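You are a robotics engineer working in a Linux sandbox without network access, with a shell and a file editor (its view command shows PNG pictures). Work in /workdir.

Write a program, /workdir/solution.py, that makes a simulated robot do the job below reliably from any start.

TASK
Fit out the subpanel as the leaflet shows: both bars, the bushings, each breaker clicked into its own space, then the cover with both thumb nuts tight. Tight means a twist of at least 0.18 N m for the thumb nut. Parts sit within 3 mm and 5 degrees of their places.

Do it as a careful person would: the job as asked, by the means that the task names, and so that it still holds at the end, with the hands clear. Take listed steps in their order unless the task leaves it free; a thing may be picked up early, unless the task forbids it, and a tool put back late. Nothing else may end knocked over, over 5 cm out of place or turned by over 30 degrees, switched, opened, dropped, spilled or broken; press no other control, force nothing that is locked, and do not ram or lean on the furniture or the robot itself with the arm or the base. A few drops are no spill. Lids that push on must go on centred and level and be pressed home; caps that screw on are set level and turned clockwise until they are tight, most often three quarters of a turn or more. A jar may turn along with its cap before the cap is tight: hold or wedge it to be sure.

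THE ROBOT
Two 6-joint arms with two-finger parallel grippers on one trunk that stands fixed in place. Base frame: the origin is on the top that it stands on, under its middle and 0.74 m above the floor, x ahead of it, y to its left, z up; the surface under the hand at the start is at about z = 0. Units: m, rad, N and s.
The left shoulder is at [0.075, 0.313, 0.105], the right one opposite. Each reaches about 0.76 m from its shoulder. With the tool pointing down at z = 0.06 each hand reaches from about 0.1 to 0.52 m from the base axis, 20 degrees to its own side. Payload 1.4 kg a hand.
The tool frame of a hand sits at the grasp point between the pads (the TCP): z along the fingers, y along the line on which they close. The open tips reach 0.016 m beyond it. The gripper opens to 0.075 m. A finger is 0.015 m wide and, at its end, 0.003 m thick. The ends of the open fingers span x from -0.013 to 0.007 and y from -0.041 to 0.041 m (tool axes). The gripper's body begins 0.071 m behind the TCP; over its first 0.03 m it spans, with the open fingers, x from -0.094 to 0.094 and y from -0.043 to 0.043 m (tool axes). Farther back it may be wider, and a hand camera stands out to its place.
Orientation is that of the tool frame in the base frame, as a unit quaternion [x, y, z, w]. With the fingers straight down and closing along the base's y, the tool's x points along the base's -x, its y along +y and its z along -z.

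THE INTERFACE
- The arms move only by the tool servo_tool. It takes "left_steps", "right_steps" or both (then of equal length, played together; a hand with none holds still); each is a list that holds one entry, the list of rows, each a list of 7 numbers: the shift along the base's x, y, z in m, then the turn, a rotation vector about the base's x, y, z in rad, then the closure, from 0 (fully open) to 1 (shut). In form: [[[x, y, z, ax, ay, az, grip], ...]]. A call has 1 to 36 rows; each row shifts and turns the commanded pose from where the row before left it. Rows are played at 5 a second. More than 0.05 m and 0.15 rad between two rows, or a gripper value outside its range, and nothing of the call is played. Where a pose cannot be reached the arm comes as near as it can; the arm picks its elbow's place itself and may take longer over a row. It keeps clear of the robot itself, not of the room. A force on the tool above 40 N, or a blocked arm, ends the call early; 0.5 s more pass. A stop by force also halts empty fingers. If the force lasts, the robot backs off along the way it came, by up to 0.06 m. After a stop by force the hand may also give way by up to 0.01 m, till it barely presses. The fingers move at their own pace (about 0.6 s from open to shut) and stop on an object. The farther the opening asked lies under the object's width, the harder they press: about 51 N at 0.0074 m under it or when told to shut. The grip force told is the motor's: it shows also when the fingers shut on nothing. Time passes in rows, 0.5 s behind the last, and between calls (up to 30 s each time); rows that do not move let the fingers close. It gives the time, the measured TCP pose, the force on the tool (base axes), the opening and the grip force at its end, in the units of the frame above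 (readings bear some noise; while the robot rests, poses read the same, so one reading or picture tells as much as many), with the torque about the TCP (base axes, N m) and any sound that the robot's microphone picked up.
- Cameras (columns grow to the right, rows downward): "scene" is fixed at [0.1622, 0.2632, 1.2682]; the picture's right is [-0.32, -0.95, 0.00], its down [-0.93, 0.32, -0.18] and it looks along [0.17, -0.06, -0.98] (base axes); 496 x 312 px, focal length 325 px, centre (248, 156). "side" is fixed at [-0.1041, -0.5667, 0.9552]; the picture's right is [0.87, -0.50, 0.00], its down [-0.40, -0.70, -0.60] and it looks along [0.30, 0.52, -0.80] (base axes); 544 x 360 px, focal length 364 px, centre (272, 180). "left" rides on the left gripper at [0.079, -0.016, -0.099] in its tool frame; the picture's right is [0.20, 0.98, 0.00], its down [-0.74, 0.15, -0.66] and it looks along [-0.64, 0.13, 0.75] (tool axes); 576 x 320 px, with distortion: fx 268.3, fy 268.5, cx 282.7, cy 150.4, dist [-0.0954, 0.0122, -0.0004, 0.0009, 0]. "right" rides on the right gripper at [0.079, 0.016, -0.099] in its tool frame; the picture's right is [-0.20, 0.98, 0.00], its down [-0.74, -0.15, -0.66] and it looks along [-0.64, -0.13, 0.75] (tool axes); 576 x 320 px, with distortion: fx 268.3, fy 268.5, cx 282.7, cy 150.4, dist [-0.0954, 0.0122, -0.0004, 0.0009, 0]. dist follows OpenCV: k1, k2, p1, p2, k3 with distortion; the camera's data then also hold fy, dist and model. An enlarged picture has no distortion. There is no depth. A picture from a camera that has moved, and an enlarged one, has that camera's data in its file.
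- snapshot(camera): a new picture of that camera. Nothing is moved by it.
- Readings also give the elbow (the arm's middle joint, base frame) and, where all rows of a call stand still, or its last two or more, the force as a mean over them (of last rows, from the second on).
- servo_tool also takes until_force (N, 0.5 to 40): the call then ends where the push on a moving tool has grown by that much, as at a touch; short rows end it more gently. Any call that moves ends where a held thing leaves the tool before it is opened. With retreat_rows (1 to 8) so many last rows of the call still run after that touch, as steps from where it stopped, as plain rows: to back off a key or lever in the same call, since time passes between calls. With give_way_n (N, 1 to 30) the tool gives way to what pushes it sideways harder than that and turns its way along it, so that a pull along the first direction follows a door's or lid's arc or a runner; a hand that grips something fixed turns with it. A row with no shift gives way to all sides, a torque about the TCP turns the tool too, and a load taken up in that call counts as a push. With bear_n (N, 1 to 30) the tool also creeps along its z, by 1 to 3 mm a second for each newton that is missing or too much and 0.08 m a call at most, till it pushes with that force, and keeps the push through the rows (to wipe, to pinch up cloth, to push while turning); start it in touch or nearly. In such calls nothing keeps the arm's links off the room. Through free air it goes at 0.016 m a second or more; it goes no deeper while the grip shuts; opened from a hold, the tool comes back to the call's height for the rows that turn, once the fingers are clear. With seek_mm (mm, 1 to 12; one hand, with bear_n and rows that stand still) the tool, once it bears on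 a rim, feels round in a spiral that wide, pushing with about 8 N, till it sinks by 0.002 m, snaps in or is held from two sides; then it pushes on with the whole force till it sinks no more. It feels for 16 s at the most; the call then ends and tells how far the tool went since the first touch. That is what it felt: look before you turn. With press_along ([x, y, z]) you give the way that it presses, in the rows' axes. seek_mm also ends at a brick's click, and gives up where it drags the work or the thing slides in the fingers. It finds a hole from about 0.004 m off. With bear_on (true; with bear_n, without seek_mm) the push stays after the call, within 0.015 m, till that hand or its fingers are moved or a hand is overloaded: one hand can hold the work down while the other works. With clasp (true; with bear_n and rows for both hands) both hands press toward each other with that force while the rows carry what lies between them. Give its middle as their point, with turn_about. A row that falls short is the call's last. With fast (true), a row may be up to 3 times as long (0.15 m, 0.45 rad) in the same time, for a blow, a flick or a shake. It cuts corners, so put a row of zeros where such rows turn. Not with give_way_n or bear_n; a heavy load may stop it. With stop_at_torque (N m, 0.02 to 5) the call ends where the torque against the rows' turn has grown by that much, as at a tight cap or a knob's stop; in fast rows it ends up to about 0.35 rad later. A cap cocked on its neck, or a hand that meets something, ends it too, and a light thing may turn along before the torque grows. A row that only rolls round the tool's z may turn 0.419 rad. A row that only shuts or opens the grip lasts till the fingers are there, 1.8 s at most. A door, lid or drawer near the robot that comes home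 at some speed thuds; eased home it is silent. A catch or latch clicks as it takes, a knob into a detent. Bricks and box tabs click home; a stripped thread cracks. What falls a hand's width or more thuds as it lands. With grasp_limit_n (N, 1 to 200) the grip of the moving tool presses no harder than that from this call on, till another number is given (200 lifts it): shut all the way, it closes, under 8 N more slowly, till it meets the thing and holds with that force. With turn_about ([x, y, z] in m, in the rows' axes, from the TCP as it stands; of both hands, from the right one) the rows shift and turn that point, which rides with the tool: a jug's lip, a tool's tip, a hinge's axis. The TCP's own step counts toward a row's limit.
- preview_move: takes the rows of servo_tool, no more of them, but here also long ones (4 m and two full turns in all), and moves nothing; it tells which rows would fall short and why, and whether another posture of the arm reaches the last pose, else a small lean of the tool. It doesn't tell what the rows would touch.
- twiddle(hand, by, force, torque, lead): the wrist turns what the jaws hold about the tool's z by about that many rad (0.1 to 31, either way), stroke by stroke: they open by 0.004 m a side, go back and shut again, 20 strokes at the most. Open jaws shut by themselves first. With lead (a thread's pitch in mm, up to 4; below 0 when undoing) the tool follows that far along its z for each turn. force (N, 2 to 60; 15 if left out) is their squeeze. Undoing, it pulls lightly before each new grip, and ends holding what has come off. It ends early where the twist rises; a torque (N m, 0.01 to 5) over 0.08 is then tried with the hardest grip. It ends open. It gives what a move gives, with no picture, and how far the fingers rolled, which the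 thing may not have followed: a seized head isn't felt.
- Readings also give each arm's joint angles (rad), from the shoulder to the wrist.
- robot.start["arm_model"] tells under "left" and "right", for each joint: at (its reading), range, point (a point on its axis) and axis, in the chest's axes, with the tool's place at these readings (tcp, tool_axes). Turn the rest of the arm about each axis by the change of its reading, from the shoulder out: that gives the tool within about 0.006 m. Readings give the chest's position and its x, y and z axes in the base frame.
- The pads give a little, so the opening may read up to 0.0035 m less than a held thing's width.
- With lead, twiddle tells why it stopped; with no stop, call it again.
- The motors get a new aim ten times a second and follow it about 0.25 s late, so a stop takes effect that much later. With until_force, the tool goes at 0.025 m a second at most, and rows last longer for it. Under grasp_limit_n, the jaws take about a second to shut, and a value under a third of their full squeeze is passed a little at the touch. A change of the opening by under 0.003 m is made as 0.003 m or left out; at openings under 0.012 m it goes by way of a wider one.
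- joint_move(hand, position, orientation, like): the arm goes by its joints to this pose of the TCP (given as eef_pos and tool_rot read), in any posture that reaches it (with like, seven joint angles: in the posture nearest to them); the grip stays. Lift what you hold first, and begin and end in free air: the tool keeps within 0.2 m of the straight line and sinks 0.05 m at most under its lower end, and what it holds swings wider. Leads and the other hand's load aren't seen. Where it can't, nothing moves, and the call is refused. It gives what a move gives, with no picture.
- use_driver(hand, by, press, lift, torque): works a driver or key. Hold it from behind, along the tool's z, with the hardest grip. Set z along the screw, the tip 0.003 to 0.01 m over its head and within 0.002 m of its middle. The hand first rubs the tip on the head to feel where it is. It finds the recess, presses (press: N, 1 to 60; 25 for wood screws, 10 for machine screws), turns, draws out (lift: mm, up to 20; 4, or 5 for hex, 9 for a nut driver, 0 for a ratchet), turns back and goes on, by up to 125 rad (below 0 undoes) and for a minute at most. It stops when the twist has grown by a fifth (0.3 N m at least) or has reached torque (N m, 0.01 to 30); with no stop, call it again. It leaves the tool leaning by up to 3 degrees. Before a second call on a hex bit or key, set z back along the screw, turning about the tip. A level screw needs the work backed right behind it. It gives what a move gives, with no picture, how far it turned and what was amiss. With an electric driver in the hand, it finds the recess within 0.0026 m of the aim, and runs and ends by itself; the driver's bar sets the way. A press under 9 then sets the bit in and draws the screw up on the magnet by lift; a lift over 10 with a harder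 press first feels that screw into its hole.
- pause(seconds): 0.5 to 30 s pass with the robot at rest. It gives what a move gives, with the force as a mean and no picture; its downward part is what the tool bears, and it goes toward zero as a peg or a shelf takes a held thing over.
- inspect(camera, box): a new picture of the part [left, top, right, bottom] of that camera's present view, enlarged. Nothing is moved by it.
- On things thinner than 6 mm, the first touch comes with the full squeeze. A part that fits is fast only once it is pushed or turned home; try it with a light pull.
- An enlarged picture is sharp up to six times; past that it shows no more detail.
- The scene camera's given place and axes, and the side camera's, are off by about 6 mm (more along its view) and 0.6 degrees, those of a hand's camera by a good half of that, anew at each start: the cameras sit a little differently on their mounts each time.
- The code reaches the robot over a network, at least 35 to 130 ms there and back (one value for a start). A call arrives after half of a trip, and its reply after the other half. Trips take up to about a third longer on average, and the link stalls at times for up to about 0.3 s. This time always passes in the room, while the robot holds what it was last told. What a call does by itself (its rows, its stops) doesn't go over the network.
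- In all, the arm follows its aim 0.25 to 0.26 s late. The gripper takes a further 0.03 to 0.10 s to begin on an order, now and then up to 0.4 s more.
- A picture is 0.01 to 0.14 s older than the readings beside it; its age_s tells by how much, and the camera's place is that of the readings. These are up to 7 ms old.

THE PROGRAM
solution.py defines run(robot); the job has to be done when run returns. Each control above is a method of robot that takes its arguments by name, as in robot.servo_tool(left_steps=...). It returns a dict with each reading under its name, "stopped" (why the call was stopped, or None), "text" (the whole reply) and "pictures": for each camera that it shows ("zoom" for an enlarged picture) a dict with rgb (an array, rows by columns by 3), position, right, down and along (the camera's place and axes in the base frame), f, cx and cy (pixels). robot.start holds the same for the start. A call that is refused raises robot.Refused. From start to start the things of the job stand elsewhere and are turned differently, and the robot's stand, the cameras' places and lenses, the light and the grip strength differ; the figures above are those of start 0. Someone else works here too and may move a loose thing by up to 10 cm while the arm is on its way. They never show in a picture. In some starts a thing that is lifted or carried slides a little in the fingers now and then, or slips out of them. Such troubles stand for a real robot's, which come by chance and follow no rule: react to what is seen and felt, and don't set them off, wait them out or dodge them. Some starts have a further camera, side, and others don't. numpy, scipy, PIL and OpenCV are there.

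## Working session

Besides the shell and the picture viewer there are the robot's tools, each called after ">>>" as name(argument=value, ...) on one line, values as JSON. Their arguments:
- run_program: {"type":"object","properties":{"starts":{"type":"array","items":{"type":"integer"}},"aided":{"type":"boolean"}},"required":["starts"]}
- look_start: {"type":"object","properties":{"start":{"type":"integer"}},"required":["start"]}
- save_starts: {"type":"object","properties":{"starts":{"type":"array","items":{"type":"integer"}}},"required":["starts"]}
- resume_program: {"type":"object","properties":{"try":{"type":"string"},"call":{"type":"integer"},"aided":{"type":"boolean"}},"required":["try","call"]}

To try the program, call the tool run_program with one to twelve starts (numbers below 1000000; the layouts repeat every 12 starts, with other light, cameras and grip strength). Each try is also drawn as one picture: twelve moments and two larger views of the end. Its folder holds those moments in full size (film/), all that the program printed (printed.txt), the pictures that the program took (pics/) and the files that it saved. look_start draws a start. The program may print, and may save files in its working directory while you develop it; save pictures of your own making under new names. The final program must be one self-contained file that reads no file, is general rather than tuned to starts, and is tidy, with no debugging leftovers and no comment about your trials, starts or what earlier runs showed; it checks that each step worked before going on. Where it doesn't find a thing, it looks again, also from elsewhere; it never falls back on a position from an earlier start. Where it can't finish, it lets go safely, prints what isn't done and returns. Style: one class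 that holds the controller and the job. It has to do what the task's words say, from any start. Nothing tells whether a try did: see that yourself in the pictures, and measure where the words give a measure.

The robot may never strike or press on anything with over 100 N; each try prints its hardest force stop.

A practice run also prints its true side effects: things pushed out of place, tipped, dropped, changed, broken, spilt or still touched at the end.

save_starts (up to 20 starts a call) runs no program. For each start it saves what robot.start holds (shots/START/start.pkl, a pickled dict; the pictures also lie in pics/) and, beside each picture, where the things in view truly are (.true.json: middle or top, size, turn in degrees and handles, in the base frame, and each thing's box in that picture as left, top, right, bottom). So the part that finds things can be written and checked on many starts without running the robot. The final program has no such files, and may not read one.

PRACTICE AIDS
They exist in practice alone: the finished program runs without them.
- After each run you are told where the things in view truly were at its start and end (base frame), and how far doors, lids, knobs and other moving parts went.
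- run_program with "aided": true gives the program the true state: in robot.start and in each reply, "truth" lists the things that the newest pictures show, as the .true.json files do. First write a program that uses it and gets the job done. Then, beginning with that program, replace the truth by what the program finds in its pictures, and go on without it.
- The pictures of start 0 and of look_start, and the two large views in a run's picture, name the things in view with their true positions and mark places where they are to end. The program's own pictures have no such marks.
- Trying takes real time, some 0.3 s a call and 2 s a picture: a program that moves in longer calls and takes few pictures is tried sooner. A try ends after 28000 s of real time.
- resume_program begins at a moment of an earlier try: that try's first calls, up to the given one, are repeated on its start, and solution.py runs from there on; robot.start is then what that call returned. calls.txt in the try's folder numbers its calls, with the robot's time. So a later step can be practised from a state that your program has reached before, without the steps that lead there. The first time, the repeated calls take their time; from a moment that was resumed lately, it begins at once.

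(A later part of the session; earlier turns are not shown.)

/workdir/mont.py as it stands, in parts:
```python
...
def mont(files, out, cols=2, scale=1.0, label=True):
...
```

View /workdir/v/a.png

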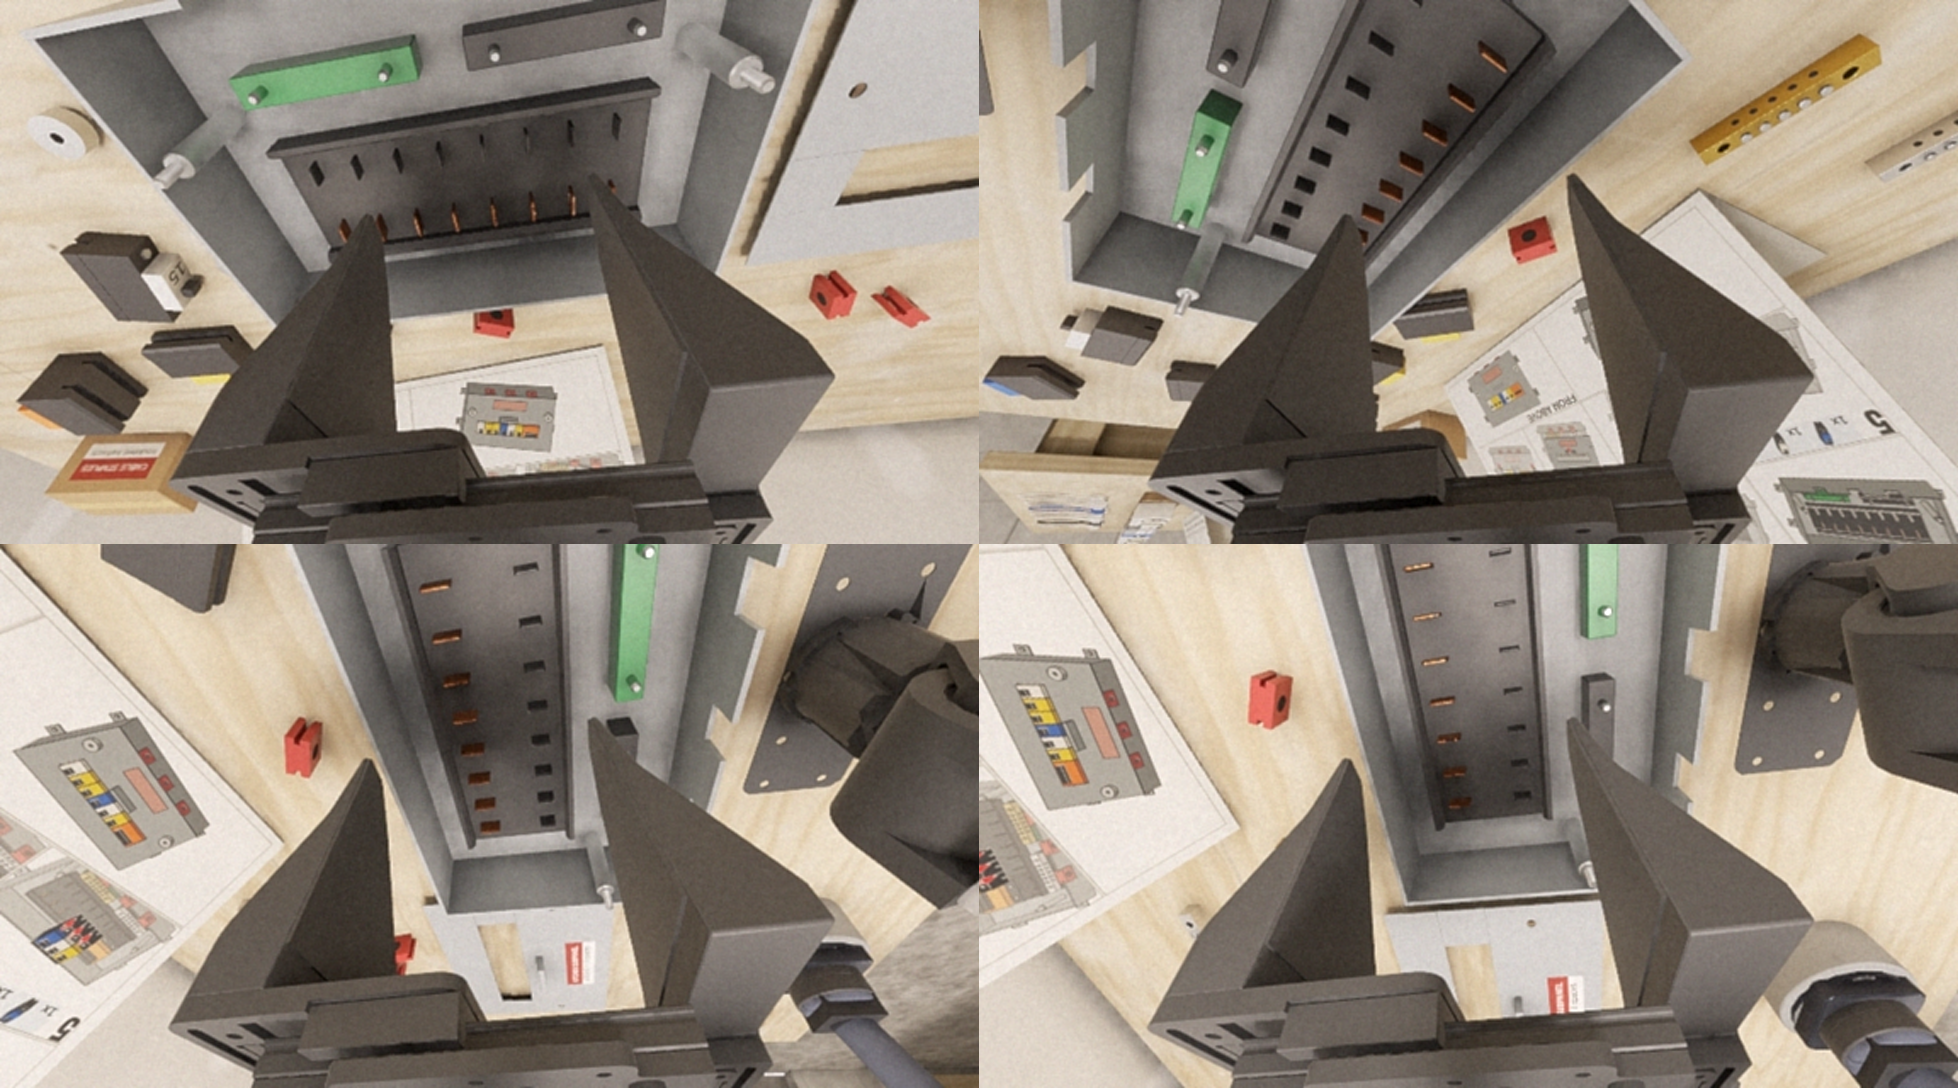

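```bash
cd /workdir; cat > dev/vis0.py <<'EOF'
import numpy as np, cv2, pickle
from types import SimpleNamespace as NS
from scipy.spatial.transform import Rotation as Rot
cv2.setNumThreads(1)
np.set_printoptions(precision=4,suppress=True,linewidth=170)
def rv(v): return cv2.Rodrigues(np.asarray(v,float))[0]
def vr(R): return Rot.from_matrix(R[:3,:3]).as_rotvec()
def pose(p=(0,0,0),R=None):
    T=np.eye(4); T[:3,3]=p
    if R is not None: T[:3,:3]=R
    return T
def Rz(a): return rv([0,0,np.radians(a)])
def Ry(a): return rv([0,np.radians(a),0])
def Rx(a): return rv([np.radians(a),0,0])
def twist(x): return pose(x[:3],rv(x[3:6]))
inv=np.linalg.inv
def ap(T,X): return X@T[:3,:3].T+T[:3,3]
def prism(prof,lo,hi,axis=2):
    prof=np.array(prof,float); k=len(prof)
    V=np.vstack([np.c_[prof,np.full(k,lo)],np.c_[prof,np.full(k,hi)]])
    V=np.roll(V,axis+1,1)/1000
    return V
def block(x0,x1,y0,y1,z0,z1): return prism([(x0,y0),(x1,y0),(x1,y1),(x0,y1)],z0,z1)
def ring(x,y,r,n=16):
    a=np.arange(n)*2*np.pi/n; return np.c_[x+r*np.cos(a),y+r*np.sin(a)]
def shape(solids,marks=(),step=0.003):
    """marks: prisms whose top ring alone is an edge"""
    V=np.vstack(list(solids)+list(marks)); E=[]; planes=[]; o=0
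    for si,S in enumerate(list(solids)+list(marks)):
        k=len(S)//2; c=S.mean(0); j=np.arange(k); n=(j+1)%k
        side=np.cross(S[n]-S[j],S[j+k]-S[j]); side/=np.linalg.norm(side,axis=1)[:,None]
        side*=np.sign(((S[j]-c)*side).sum(1))[:,None]
        up=S[k:].mean(0)-S[:k].mean(0); up/=np.linalg.norm(up)
        if si<len(solids):
            N=np.vstack([side,up,-up]); planes.append(np.c_[N,-(N*S[list(j)+[k,0]]).sum(1)])
            for i in j: E+=[(o+i,o+n[i],side[i],-up,si),(o+k+i,o+k+n[i],side[i],up,si),(o+i,o+k+i,side[i],side[i-1],si)]
        else:
            for i in j: E.append((o+k+i,o+k+n[i],up,up,-1))
        o+=len(S)
    A,B,Tt,N1,N2,SI=[],[],[],[],[],[]
    for a,b,n1,n2,si in E:
        L=np.linalg.norm(V[a]-V[b]); m=max(1,int(round(L/step)))
        for t in (np.arange(m)+.5)/m: A.append(a);B.append(b);Tt.append(t);N1.append(n1);N2.append(n2);SI.append(si)
    A,B,Tt,N1,N2,SI=map(np.array,(A,B,Tt,N1,N2,SI))
    P=V[A]*(1-Tt[:,None])+V[B]*Tt[:,None]
    def inside(X): return np.any([(X@p[:,:3].T+p[:,3]).max(1)<0 for p in planes],0)
    e=1e-4; q1=inside(P+e*(N1-N2)); q2=inside(P+e*(N2-N1)); q3=inside(P+e*(N1+N2))
    keep=(SI<0)|(~q1&~q2&~q3)|((q1^q2)&q3)
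    conc=(q1^q2)&q3
    s=NS(V=V,A=A[keep],B=B[keep],t=Tt[keep],N1=N1[keep],N2=N2[keep],planes=planes,solids=list(solids),si=SI[keep],conc=conc[keep])
    s.P=P[keep]; D=V[s.B]-V[s.A]; s.D=D/np.linalg.norm(D,axis=1)[:,None]
    s.smooth=((s.N1*s.N2).sum(1)>0.8)&(s.si>=0)
    return s
def hidden(planes,eye,P,eps=0.0006):
    d=P-eye; L=np.linalg.norm(d,axis=1); out=np.zeros(len(P),bool)
    for p in planes:
        a=p[:,:3]@eye+p[:,3]+5e-5; b=d@p[:,:3].T
        with np.errstate(divide='ignore',invalid='ignore'): t=-a/b
        t0=np.where(b<0,t,0).max(1); t1=np.where(b>0,t,9).min(1)
        out|=(t0<t1)&(t0<1-eps/L)&(t1>0)
    return out
def view(p):
    v=NS(rgb=p['rgb'],f=p['f'],c=np.array([p['cx'],p['cy']])-0.5,mask=None)
    R=np.c_[p['right'],p['down'],p['along']]; v.T=pose(p['position'],Rot.from_matrix(R).as_matrix())
    v.img=cv2.GaussianBlur(np.sqrt(p['rgb'].astype(np.float32)+10)*20,(0,0),0.8)
    return v
def proj(v,X): return v.c+v.f*X[...,:2]/X[...,2:]
def visible(v,s,M,others=()):
    """M: object in camera"""
    eye=inv(M)[:3,3]; d=eye-s.P; f1=(d*s.N1).sum(1)>0; f2=(d*s.N2).sum(1)>0
    X=ap(M,s.P); ok=np.where(s.smooth,f1^f2,f1|f2)&(X[:,2]>0.02)
    uv=proj(v,X); H,W=v.img.shape[:2]; ok&=(uv[:,0]>3)&(uv[:,0]<W-4)&(uv[:,1]>3)&(uv[:,1]<H-4)
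    i=np.flatnonzero(ok)
    if v.mask is not None: i=i[v.mask[uv[i,1].astype(int),uv[i,0].astype(int)]==0]
    i=i[~hidden(s.planes,eye,s.P[i])]
    for o,Mo in others:
        I=inv(Mo); i=i[~hidden(o.planes,I[:3,3],ap(I,X[i]))]
    return i
def normals(v,s,M,i):
    X=ap(M,s.P[i]); uv=proj(v,X); t=proj(v,X+1e-4*s.D[i]@M[:3,:3].T)-uv; t/=np.linalg.norm(t,axis=1)[:,None]+1e-12
    return uv,np.c_[-t[:,1],t[:,0]]
def search(v,uv,n,reach):
    k=np.arange(-reach-1,reach+1.01,0.5); t=np.c_[n[:,1],-n[:,0]]
    prof=0
    for a in(-1.5,0,1.5):
        G=(uv[:,None]+a*t[:,None]+k[None,:,None]*n[:,None]).astype(np.float32)
        prof=prof+cv2.remap(v.img,G[...,0],G[...,1],cv2.INTER_LINEAR,borderMode=cv2.BORDER_REPLICATE)/3
    g=np.linalg.norm(prof[:,2:]-prof[:,:-2],axis=2); k=k[1:-1]
    m=g[:,1:-1]; l=g[:,:-2]; r=g[:,2:]; peak=(m>=l)&(m>r)
    off=k[1:-1]+0.25*(l-r)/np.minimum(l-2*m+r,-1e-6)
    st=np.where(peak,m,0)
    return np.where(peak,off,99),st
def choose(off,st,cur,sig):
    q=st**2/(st**2+7.0**2); sc=q*(st+5)**0.5/(1+((off-cur[:,None])/sig)**2)
    j=sc.argmax(1); r=np.arange(len(j)); return off[r,j],q[r,j]
def fit(v,s,M,reaches=(12,8,5,3,3),others=(),prior=(0.02,0.1)):
    M0=M; W=np.diag([1/prior[0]]*3+[1/prior[1]]*3)**2
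    for reach in reaches:
        i=visible(v,s,M,others)
        if len(i)<10: return M,0,0
        uv,n=normals(v,s,M,i); off,st=search(v,uv,n,reach)
        for it in range(4):
            X=ap(M,s.P[i]); cur=((proj(v,X)-uv)*n).sum(1); sig=max(reach/(1.5+it),0.7)
            o,q=choose(off,st,cur,sig); r=o-cur; w=q/(1+(r/sig)**2)**2
            g=np.c_[n,-(n*X[:,:2]).sum(1)/X[:,2]]*v.f/X[:,2:]@M[:3,:3]
            J=np.c_[g,np.cross(s.P[i],g)]; D=inv(M0)@M; e=np.r_[D[:3,3],vr(D)]
            x=np.linalg.solve(J.T@(J*w[:,None])/4+W,J.T@(w*r)/4-W@e); M=M@twist(x)
    return M,float((q*(np.abs(r)<1.2)).mean()),len(i)
def channels(v,blur):
    gx=cv2.Sobel(v.img,cv2.CV_32F,1,0)/8; gy=cv2.Sobel(v.img,cv2.CV_32F,0,1)/8
    a,b,c=(gx*gx).sum(2),(gx*gy).sum(2),(gy*gy).sum(2); out=[]
    for k in range(8):
        co,si=np.cos(k*np.pi/8),np.sin(k*np.pi/8); e=co*co*a+2*co*si*b+si*si*c
        r=(e/(a+c+40))**3
        out.append(cv2.GaussianBlur(r.astype(np.float32),(0,0),blur))
    return np.array(out)
def coarse(v,s,M,span=30,rolls=(0,),others=(),step=2):
    C=channels(v,1.5); H,W=C.shape[1:]; i=visible(v,s,M,others)
    if len(i)<10: return M
    i=i[::max(1,len(i)//500)]; best=(-1,M); k=np.arange(-span,span+1,step); S=np.stack(np.meshgrid(k,k),-1).reshape(-1,2)
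    cen=ap(M,s.P[i]); cen=(cen/np.linalg.norm(cen,axis=1)[:,None]).mean(0); cen/=np.linalg.norm(cen)
    for roll in rolls:
        M1=pose(R=rv(cen*np.radians(roll)))@M; uv,n=normals(v,s,M1,i); ch=np.round(np.arctan2(n[:,1],n[:,0])*8/np.pi).astype(int)%8
        U=np.round(uv[None]+S[:,None]).astype(int); sc=C[ch[None],U[...,1].clip(0,H-1),U[...,0].clip(0,W-1)].mean(1); j=sc.argmax()
        if sc[j]>best[0]:
            b=cen/cen[2]+np.r_[S[j]/v.f,0]; b/=np.linalg.norm(b); best=(sc[j],pose(R=rv(np.cross(cen,b)))@M1)
    return best[1]
def draw(v,items,scale=2,others=()):
    im=cv2.resize(v.rgb[...,::-1],None,fx=scale,fy=scale,interpolation=cv2.INTER_CUBIC)
    for s,M in items:
        for u in proj(v,ap(M,s.P[visible(v,s,M,others)])): cv2.circle(im,tuple(np.round(((u+.5)*scale-.5)*8).astype(int)),7,(0,255,0),-1,cv2.LINE_AA,3)
    return im
def bundle(build,par,free,views,Ms,reaches=(4,3,2,2,2,2),step=0.003,fixed=(),sig0=2.0):
    par=dict(par); p0=dict(par); Ms=list(Ms)
    for reach in reaches:
        s=shape(*build(par),step=step); dP=[]
        for k in free:
            so,ma=build({**par,k:par[k]+0.01}); V=np.vstack(list(so)+list(ma)); dP.append((V[s.A]*(1-s.t[:,None])+V[s.B]*s.t[:,None]-s.P)/0.01)
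        dP=np.array(dP); K=len(free); H=np.zeros((K,K)); b=np.zeros(K); keep=[]; qs=[]
        for vi,(v,M) in enumerate(zip(views,Ms)):
            i=visible(v,s,M); uv,n=normals(v,s,M,i); off,st=search(v,uv,n,reach); r,q=choose(off,st,np.zeros(len(i)),reach/2); w=q/(1+(r/(reach/2))**2)**2
            X=ap(M,s.P[i]); g=np.c_[n,-(n*X[:,:2]).sum(1)/X[:,2]]*v.f/X[:,2:]@M[:3,:3]
            J=np.c_[g,np.cross(s.P[i],g)]; Jp=(dP[:,i]*g).sum(2).T
            A=J.T@(J*w[:,None])+np.diag([1e4]*3+[1e2]*3); B=J.T@(Jp*w[:,None]); a=J.T@(w*r)
            H+=Jp.T@(Jp*w[:,None])-B.T@np.linalg.solve(A,B); b+=Jp.T@(w*r)-B.T@np.linalg.solve(A,a); keep.append((A,B,a)); qs.append((q*(abs(r)<1.2)).mean())
        H+=np.eye(K)/sig0**2; d=np.linalg.solve(H,b)
        for k,x in zip(free,d): par[k]+=x
        Ms=[M@twist(np.linalg.solve(A,a-B@d)) for M,(A,B,a) in zip(Ms,keep)]
    sd=np.sqrt(np.diag(inv(H)))
    print(' '.join('%s=%.2f(%.2f)'%(k,par[k],e) for k,e in zip(free,sd))); print('quality',np.round(qs,2))
    return par,Ms
FINGERS=[np.array(p) for p in([(100,320),(98,285),(130,235),(208,124),(222,124),(232,145),(234,250),(275,254),(282,270),(400,266),(384,215),(345,125),(345,100),(356,100),(388,138),(480,196),(495,222),(455,290),(456,320)],)]
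def fingermask(v):
    m=np.zeros(v.img.shape[:2],np.uint8); cv2.fillPoly(m,FINGERS,1); return cv2.dilate(m,np.ones((9,9),np.uint8))
EOF
cat > dev/mbox.py <<'EOF'
from vis0 import *
def box(p):
    p=NS(**p); S=[]; X,Y,w,H=p.X,p.Y,p.w,p.H
    S+=[block(-X,X,-Y,Y,0,p.fl),block(X-w,X,-Y,Y,p.fl,H),block(-X+w,X-w,Y-w,Y,p.fl,H),block(-X+w,X-w,-Y,-Y+w,p.fl,H),block(-X,-X+w,-Y,Y,p.fl,p.nz)]
    ys=[-Y,-p.np-p.nw,-p.np+p.nw,-p.nw,p.nw,p.np-p.nw,p.np+p.nw,Y]
    S+=[block(-X,-X+w,ys[i],ys[i+1],p.nz,H) for i in(0,2,4,6)]
    S+=[block(p.rx-p.ro,p.rx+p.ro,-p.ry,p.ry,p.fl,p.rz)]
    for s in(-1,1):
        S+=[prism([(p.rz,p.rx+s*p.ri),(p.lz0,p.rx+s*p.ri),(p.lz,p.rx+s*p.rc),(p.lz,p.rx+s*p.ro),(p.rz,p.rx+s*p.ro)],-p.ry,p.ry,1)]
        S+=[block(p.bx-p.bw,p.bx+p.bw,s*p.by-p.bl,s*p.by+p.bl,p.fl,p.bz)]
        for t in(-1,1): S+=[prism(ring(p.bx,s*p.by+t*p.py,p.pr,12),p.bz,p.pz)]
        S+=[prism(ring(p.sx,s*p.sy,p.sr),p.fl,p.sz),prism(ring(p.sx,s*p.sy,p.tr,12),p.sz,p.tz)]
    for k in range(8):
        y=(3.5-k)*p.pitch
        S+=[block(p.cx-p.cl,p.cx+p.cl,y-p.cw,y+p.cw,p.rz,p.cz),block(p.dx-p.dl,p.dx+p.dl,y-p.dw,y+p.dw,p.rz,p.dz)]
    return S,[]
BOX=dict(X=95,Y=145,w=2,H=60,fl=2,nz=40,np=68,nw=11,rx=27,ro=44,ri=38,rc=41,ry=108,rz=8,lz0=13,lz=16,bx=-50,bw=8,by=58,bl=46,bz=18,py=32.5,pr=2.5,pz=28,sx=-35,sy=126,sr=6,sz=60,tr=3,tz=76,pitch=25.7,cx=52,cl=7,cw=1,cz=19,dx=3,dl=5,dw=1,dz=17)
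if __name__=='__main__':
    import sys; sys.path.insert(0,'/workdir'); import mont
    L=pickle.load(open('/workdir/runs/004_start14/log.pkl','rb'))
    s=shape(*box(BOX)); print(len(s.P)); TB=pose([0.247,-0.291,0])
    V=[];Ms=[]
    for k,l in enumerate(L[:20]):
        v=view(l['pic'])
        if l['cam']=='right': v.mask=fingermask(v)
        M=inv(v.T)@TB; M=coarse(v,s,M,30,(-4,-2,0,2,4)); M,q,n=fit(v,s,M); V.append(v); Ms.append(M); print(k,round(q,2),n,end='; ')
    pickle.dump((V,Ms),open('/tmp/b.pkl','wb'))
    mont.mont([draw(V[i],[(s,Ms[i])],1.7) for i in(1,10,6,12,13,18)],'/workdir/v/a.png',2,1)
EOF
cd dev; time python3 mbox.py
```

```text
4336
0 0.66 1660; 1 0.62 1804; 2 0.64 1105; 3 0.69 1487; 4 0.56 1032; 5 0.57 1656; 6 0.66 1818; 7 0.67 1622; 8 0.55 1783; 9 0.64 1010; 10 0.61 1768; 11 0.66 1940; 12 0.69 1845; 13 0.62 1807; 14 0.59 830; 15 0.58 1464; 16 0.53 1318; 17 0.65 2652; 18 0.68 1559; 19 0.56 1572; 
real	0m4.360s
user	0m4.088s
sys	0m0.361s
```

View /workdir/v/a.png

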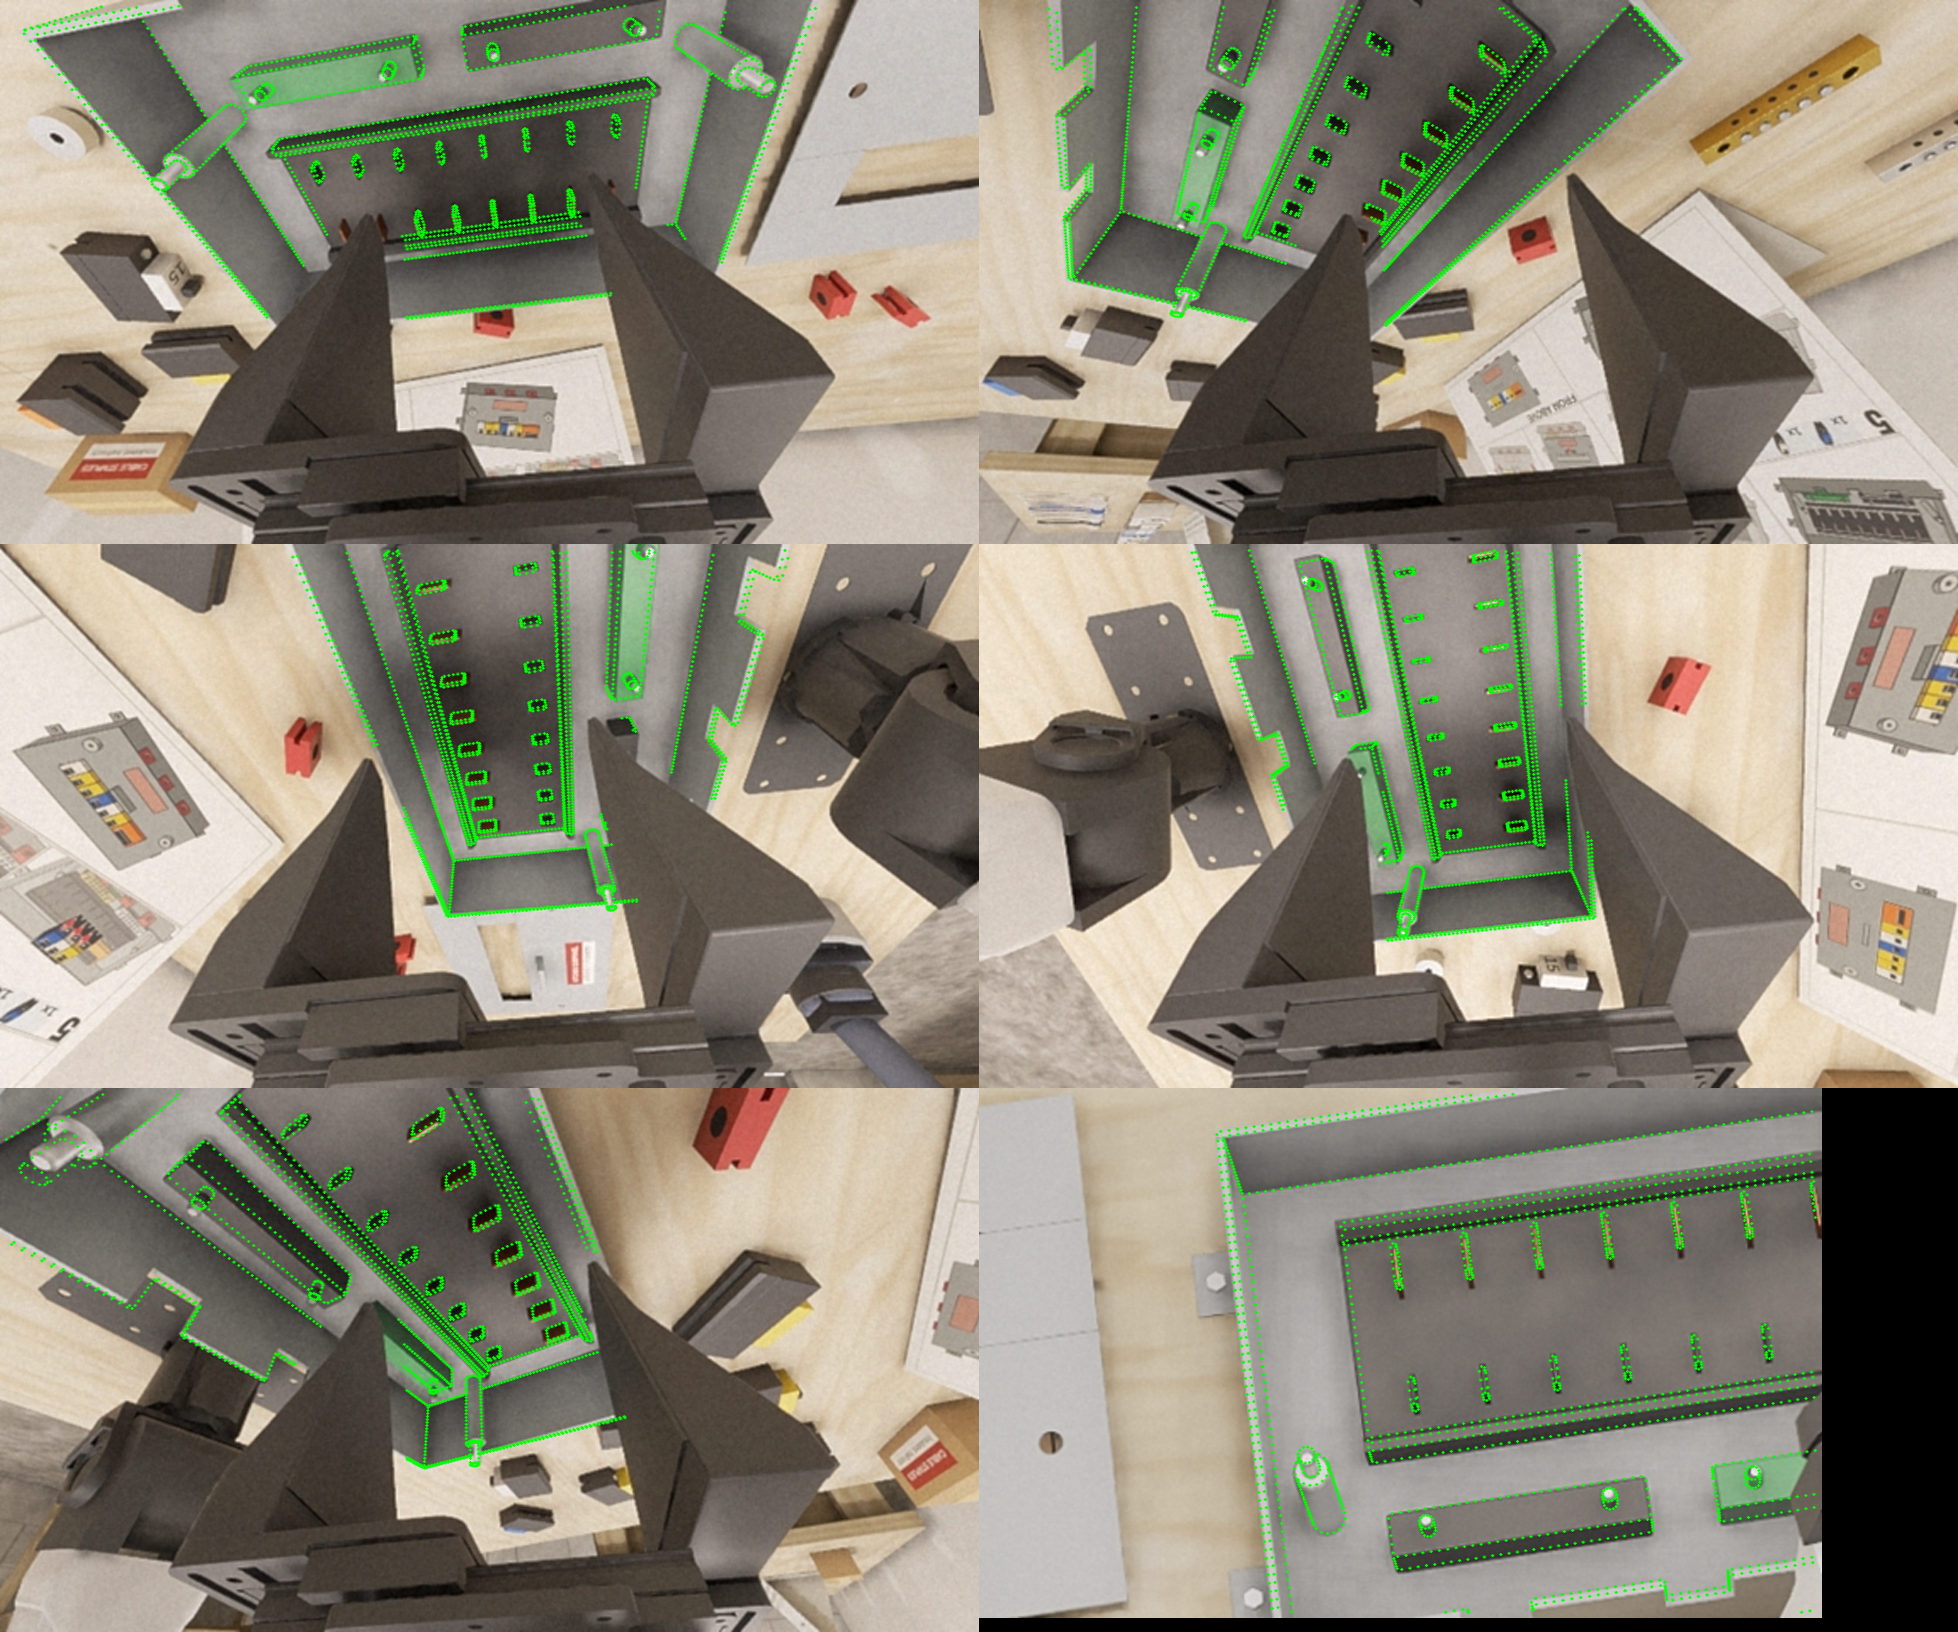

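```bash
cd /workdir/dev; cat > mbox2.py <<'EOF'
from mbox import *
import sys; sys.path.insert(0,'/workdir'); import mont
V,Ms=pickle.load(open('/tmp/b.pkl','rb'))
free=[k for k in BOX if k not in('Y','fl')]
par,Ms=bundle(box,BOX,free,V,Ms,reaches=(5,4,4,3,3,2,2,2,1.5,1.5,1.5))
pickle.dump((par,V,Ms),open('/tmp/b2.pkl','wb'))
s=shape(*box(par))
mont.mont([draw(V[i],[(s,Ms[i])],3.3) for i in(13,1)],'/workdir/v/a.png',1,1)
TB=V[17].T@Ms[17]; print(TB)
TB=pose([0.247,-0.291,0])
L=pickle.load(open('/workdir/runs/004_start14/log.pkl','rb'))
for v,M,l in zip(V,Ms,L[:17]):
    Tt=pose(l['last']['right_eef_pos'],Rot.from_quat(l['last']['right_tool_rot']).as_matrix()); C=inv(Tt)@v.T
    true=TB@inv(M)@inv(C); print(((true[:3,3]-Tt[:3,3])*1000).round(1),np.degrees(vr(true@inv(Tt))).round(2),np.degrees(vr(inv(Tt)@true)).round(2),np.round(l['last']['right_joint angles'],2),C[:3,3])
EOF
time python3 mbox2.py
```

```text
X=93.84(0.03) w=-0.02(0.02) H=61.30(0.05) nz=38.91(0.11) np=71.56(0.10) nw=12.29(0.07) rx=26.60(0.03) ro=44.98(0.03) ri=38.31(0.02) rc=41.31(0.03) ry=111.15(0.05) rz=10.45(0.08) lz0=16.35(0.09) lz=20.30(0.08) bx=-52.10(0.03) bw=7.96(0.03) by=59.25(0.04) bl=46.79(0.05) bz=24.82(0.10) py=32.75(0.07) pr=2.88(0.05) pz=28.61(0.27) sx=-35.78(0.05) sy=128.86(0.06) sr=6.69(0.04) sz=60.36(0.14) tr=2.40(0.07) tz=76.78(0.18) pitch=25.97(0.01) cx=49.04(0.05) cl=8.14(0.04) cw=0.68(0.02) cz=21.21(0.12) dx=2.07(0.04) dl=6.01(0.03) dw=0.79(0.03) dz=20.96(0.14)
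quality [0.85 0.8  0.86 0.89 0.85 0.81 0.8  0.8  0.61 0.85 0.83 0.84 0.85 0.83 0.84 0.8  0.81 0.64 0.82 0.68]
[[ 1.     -0.0035 -0.0024  0.2559]
 [ 0.0035  1.     -0.0012 -0.2924]
 [ 0.0024  0.0012  1.     -0.0259]
 [ 0.      0.      0.      1.    ]]
[ 3.7 10.6  0.3] [ 0.58 -1.68  2.41] [-0.56 -1.66 -2.43] [ 0.05 -0.14  0.    1.86  1.43  1.56  0.04] [ 0.079   0.0165 -0.1   ]
[ 3.3 10.2 -0.4] [ 0.56 -1.63  2.21] [-0.55 -1.62 -2.22] [ 0.06 -0.26  0.    2.03  1.37  1.56  0.05] [ 0.0791  0.0166 -0.1003]
[ 4.7 10.7 -0. ] [ 0.58 -1.51  2.44] [-0.59 -1.49 -2.45] [0.04 0.04 0.   1.8  1.3  1.56 0.05] [ 0.0789  0.0163 -0.1   ]
[ 4.  14.3  0. ] [ 0.7  -1.35  2.38] [-0.7  -1.33 -2.39] [0.37 0.04 0.   1.73 1.37 1.56 0.36] [ 0.0789  0.0165 -0.1   ]
[4.9 6.  0.2] [ 0.14 -1.53  2.25] [-0.15 -1.54 -2.25] [-0.29  0.01  0.    1.76  1.37  1.57 -0.29] [ 0.0789  0.0161 -0.1003]
[5.2 8.2 0.2] [ 0.27 -1.38  2.17] [ 0.78 -1.18 -2.16] [-0.19 -0.06  0.    1.83  1.37  1.57 -0.97] [ 0.0789  0.0162 -0.0998]
[ 4.3 11.6  1.1] [ 0.24 -1.36  2.11] [ 1.36 -0.25 -2.11] [-0.07 -0.23  0.    1.97  1.4   1.57 -1.63] [ 0.0793  0.0168 -0.1   ]
[ 3.4 15.7 -0.6] [ 0.85 -0.85  2.17] [ 1.37 -0.86 -1.88] [ 0.39 -0.15  0.    1.89  1.49  1.81 -1.18] [ 0.0791  0.0163 -0.1005]
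[ 3.2 -9.2 -1.2] [ 0.77 -0.56  1.99] [ 1.18 -0.77 -1.7 ] [ 0.46 -0.1   0.    1.86  1.53  1.87 -1.09] [ 0.0793  0.0166 -0.1   ]
[4.7 9.4 1.7] [-0.13 -1.43  2.5 ] [-0.31 -1.45 -2.47] [-0.05 -0.12  0.    1.88  1.2   1.57 -0.05] [ 0.0786  0.0164 -0.1002]
[ 3.  11.5  0.9] [ 0.4  -1.12  2.29] [-1.47 -0.51 -2.06] [ 0.25 -0.16  0.    1.96  1.25  1.72  1.02] [ 0.0789  0.0166 -0.1001]
[ 0.6 12.5  1.1] [ 0.5  -1.43  2.31] [-1.82  0.5  -2.02] [ 0.25 -0.2   0.    1.98  1.4   1.75  1.82] [ 0.0791  0.0163 -0.0999]
[ 1.   6.2 -0.1] [-0.42 -2.92  2.  ] [-2.08 -0.43 -2.86] [-0.41 -0.12  0.    1.88  1.52  1.26  1.14] [ 0.0792  0.0165 -0.1   ]
[ 1.  11.5  1.3] [ 0.47 -1.56  2.39] [-1.72  0.95 -2.12] [ 0.06 -0.11  0.    1.99  1.34  1.73  1.98] [ 0.0788  0.0166 -0.1002]
[3.6 9.2 3. ] [-0.76 -1.61  2.39] [-0.33 -1.63 -2.47] [-0.06 -0.37  0.    2.18  0.89  1.55 -0.06] [ 0.0789  0.0164 -0.0999]
[ 3.5  6.8 -0.2] [-0.57 -2.61  2.19] [-0.03 -1.48 -3.13] [-0.4  -0.21  0.    2.05  1.28  1.11 -0.35] [ 0.0789  0.0166 -0.1003]
[ 3.1 12.7  1. ] [ 0.32 -0.3   1.95] [-0.61 -1.09 -1.56] [ 0.28 -0.26  0.    2.09  1.24  2.03  0.22] [ 0.0789  0.0159 -0.0997]
real	0m4.634s
user	0m8.569s
sys	0m0.164s
```

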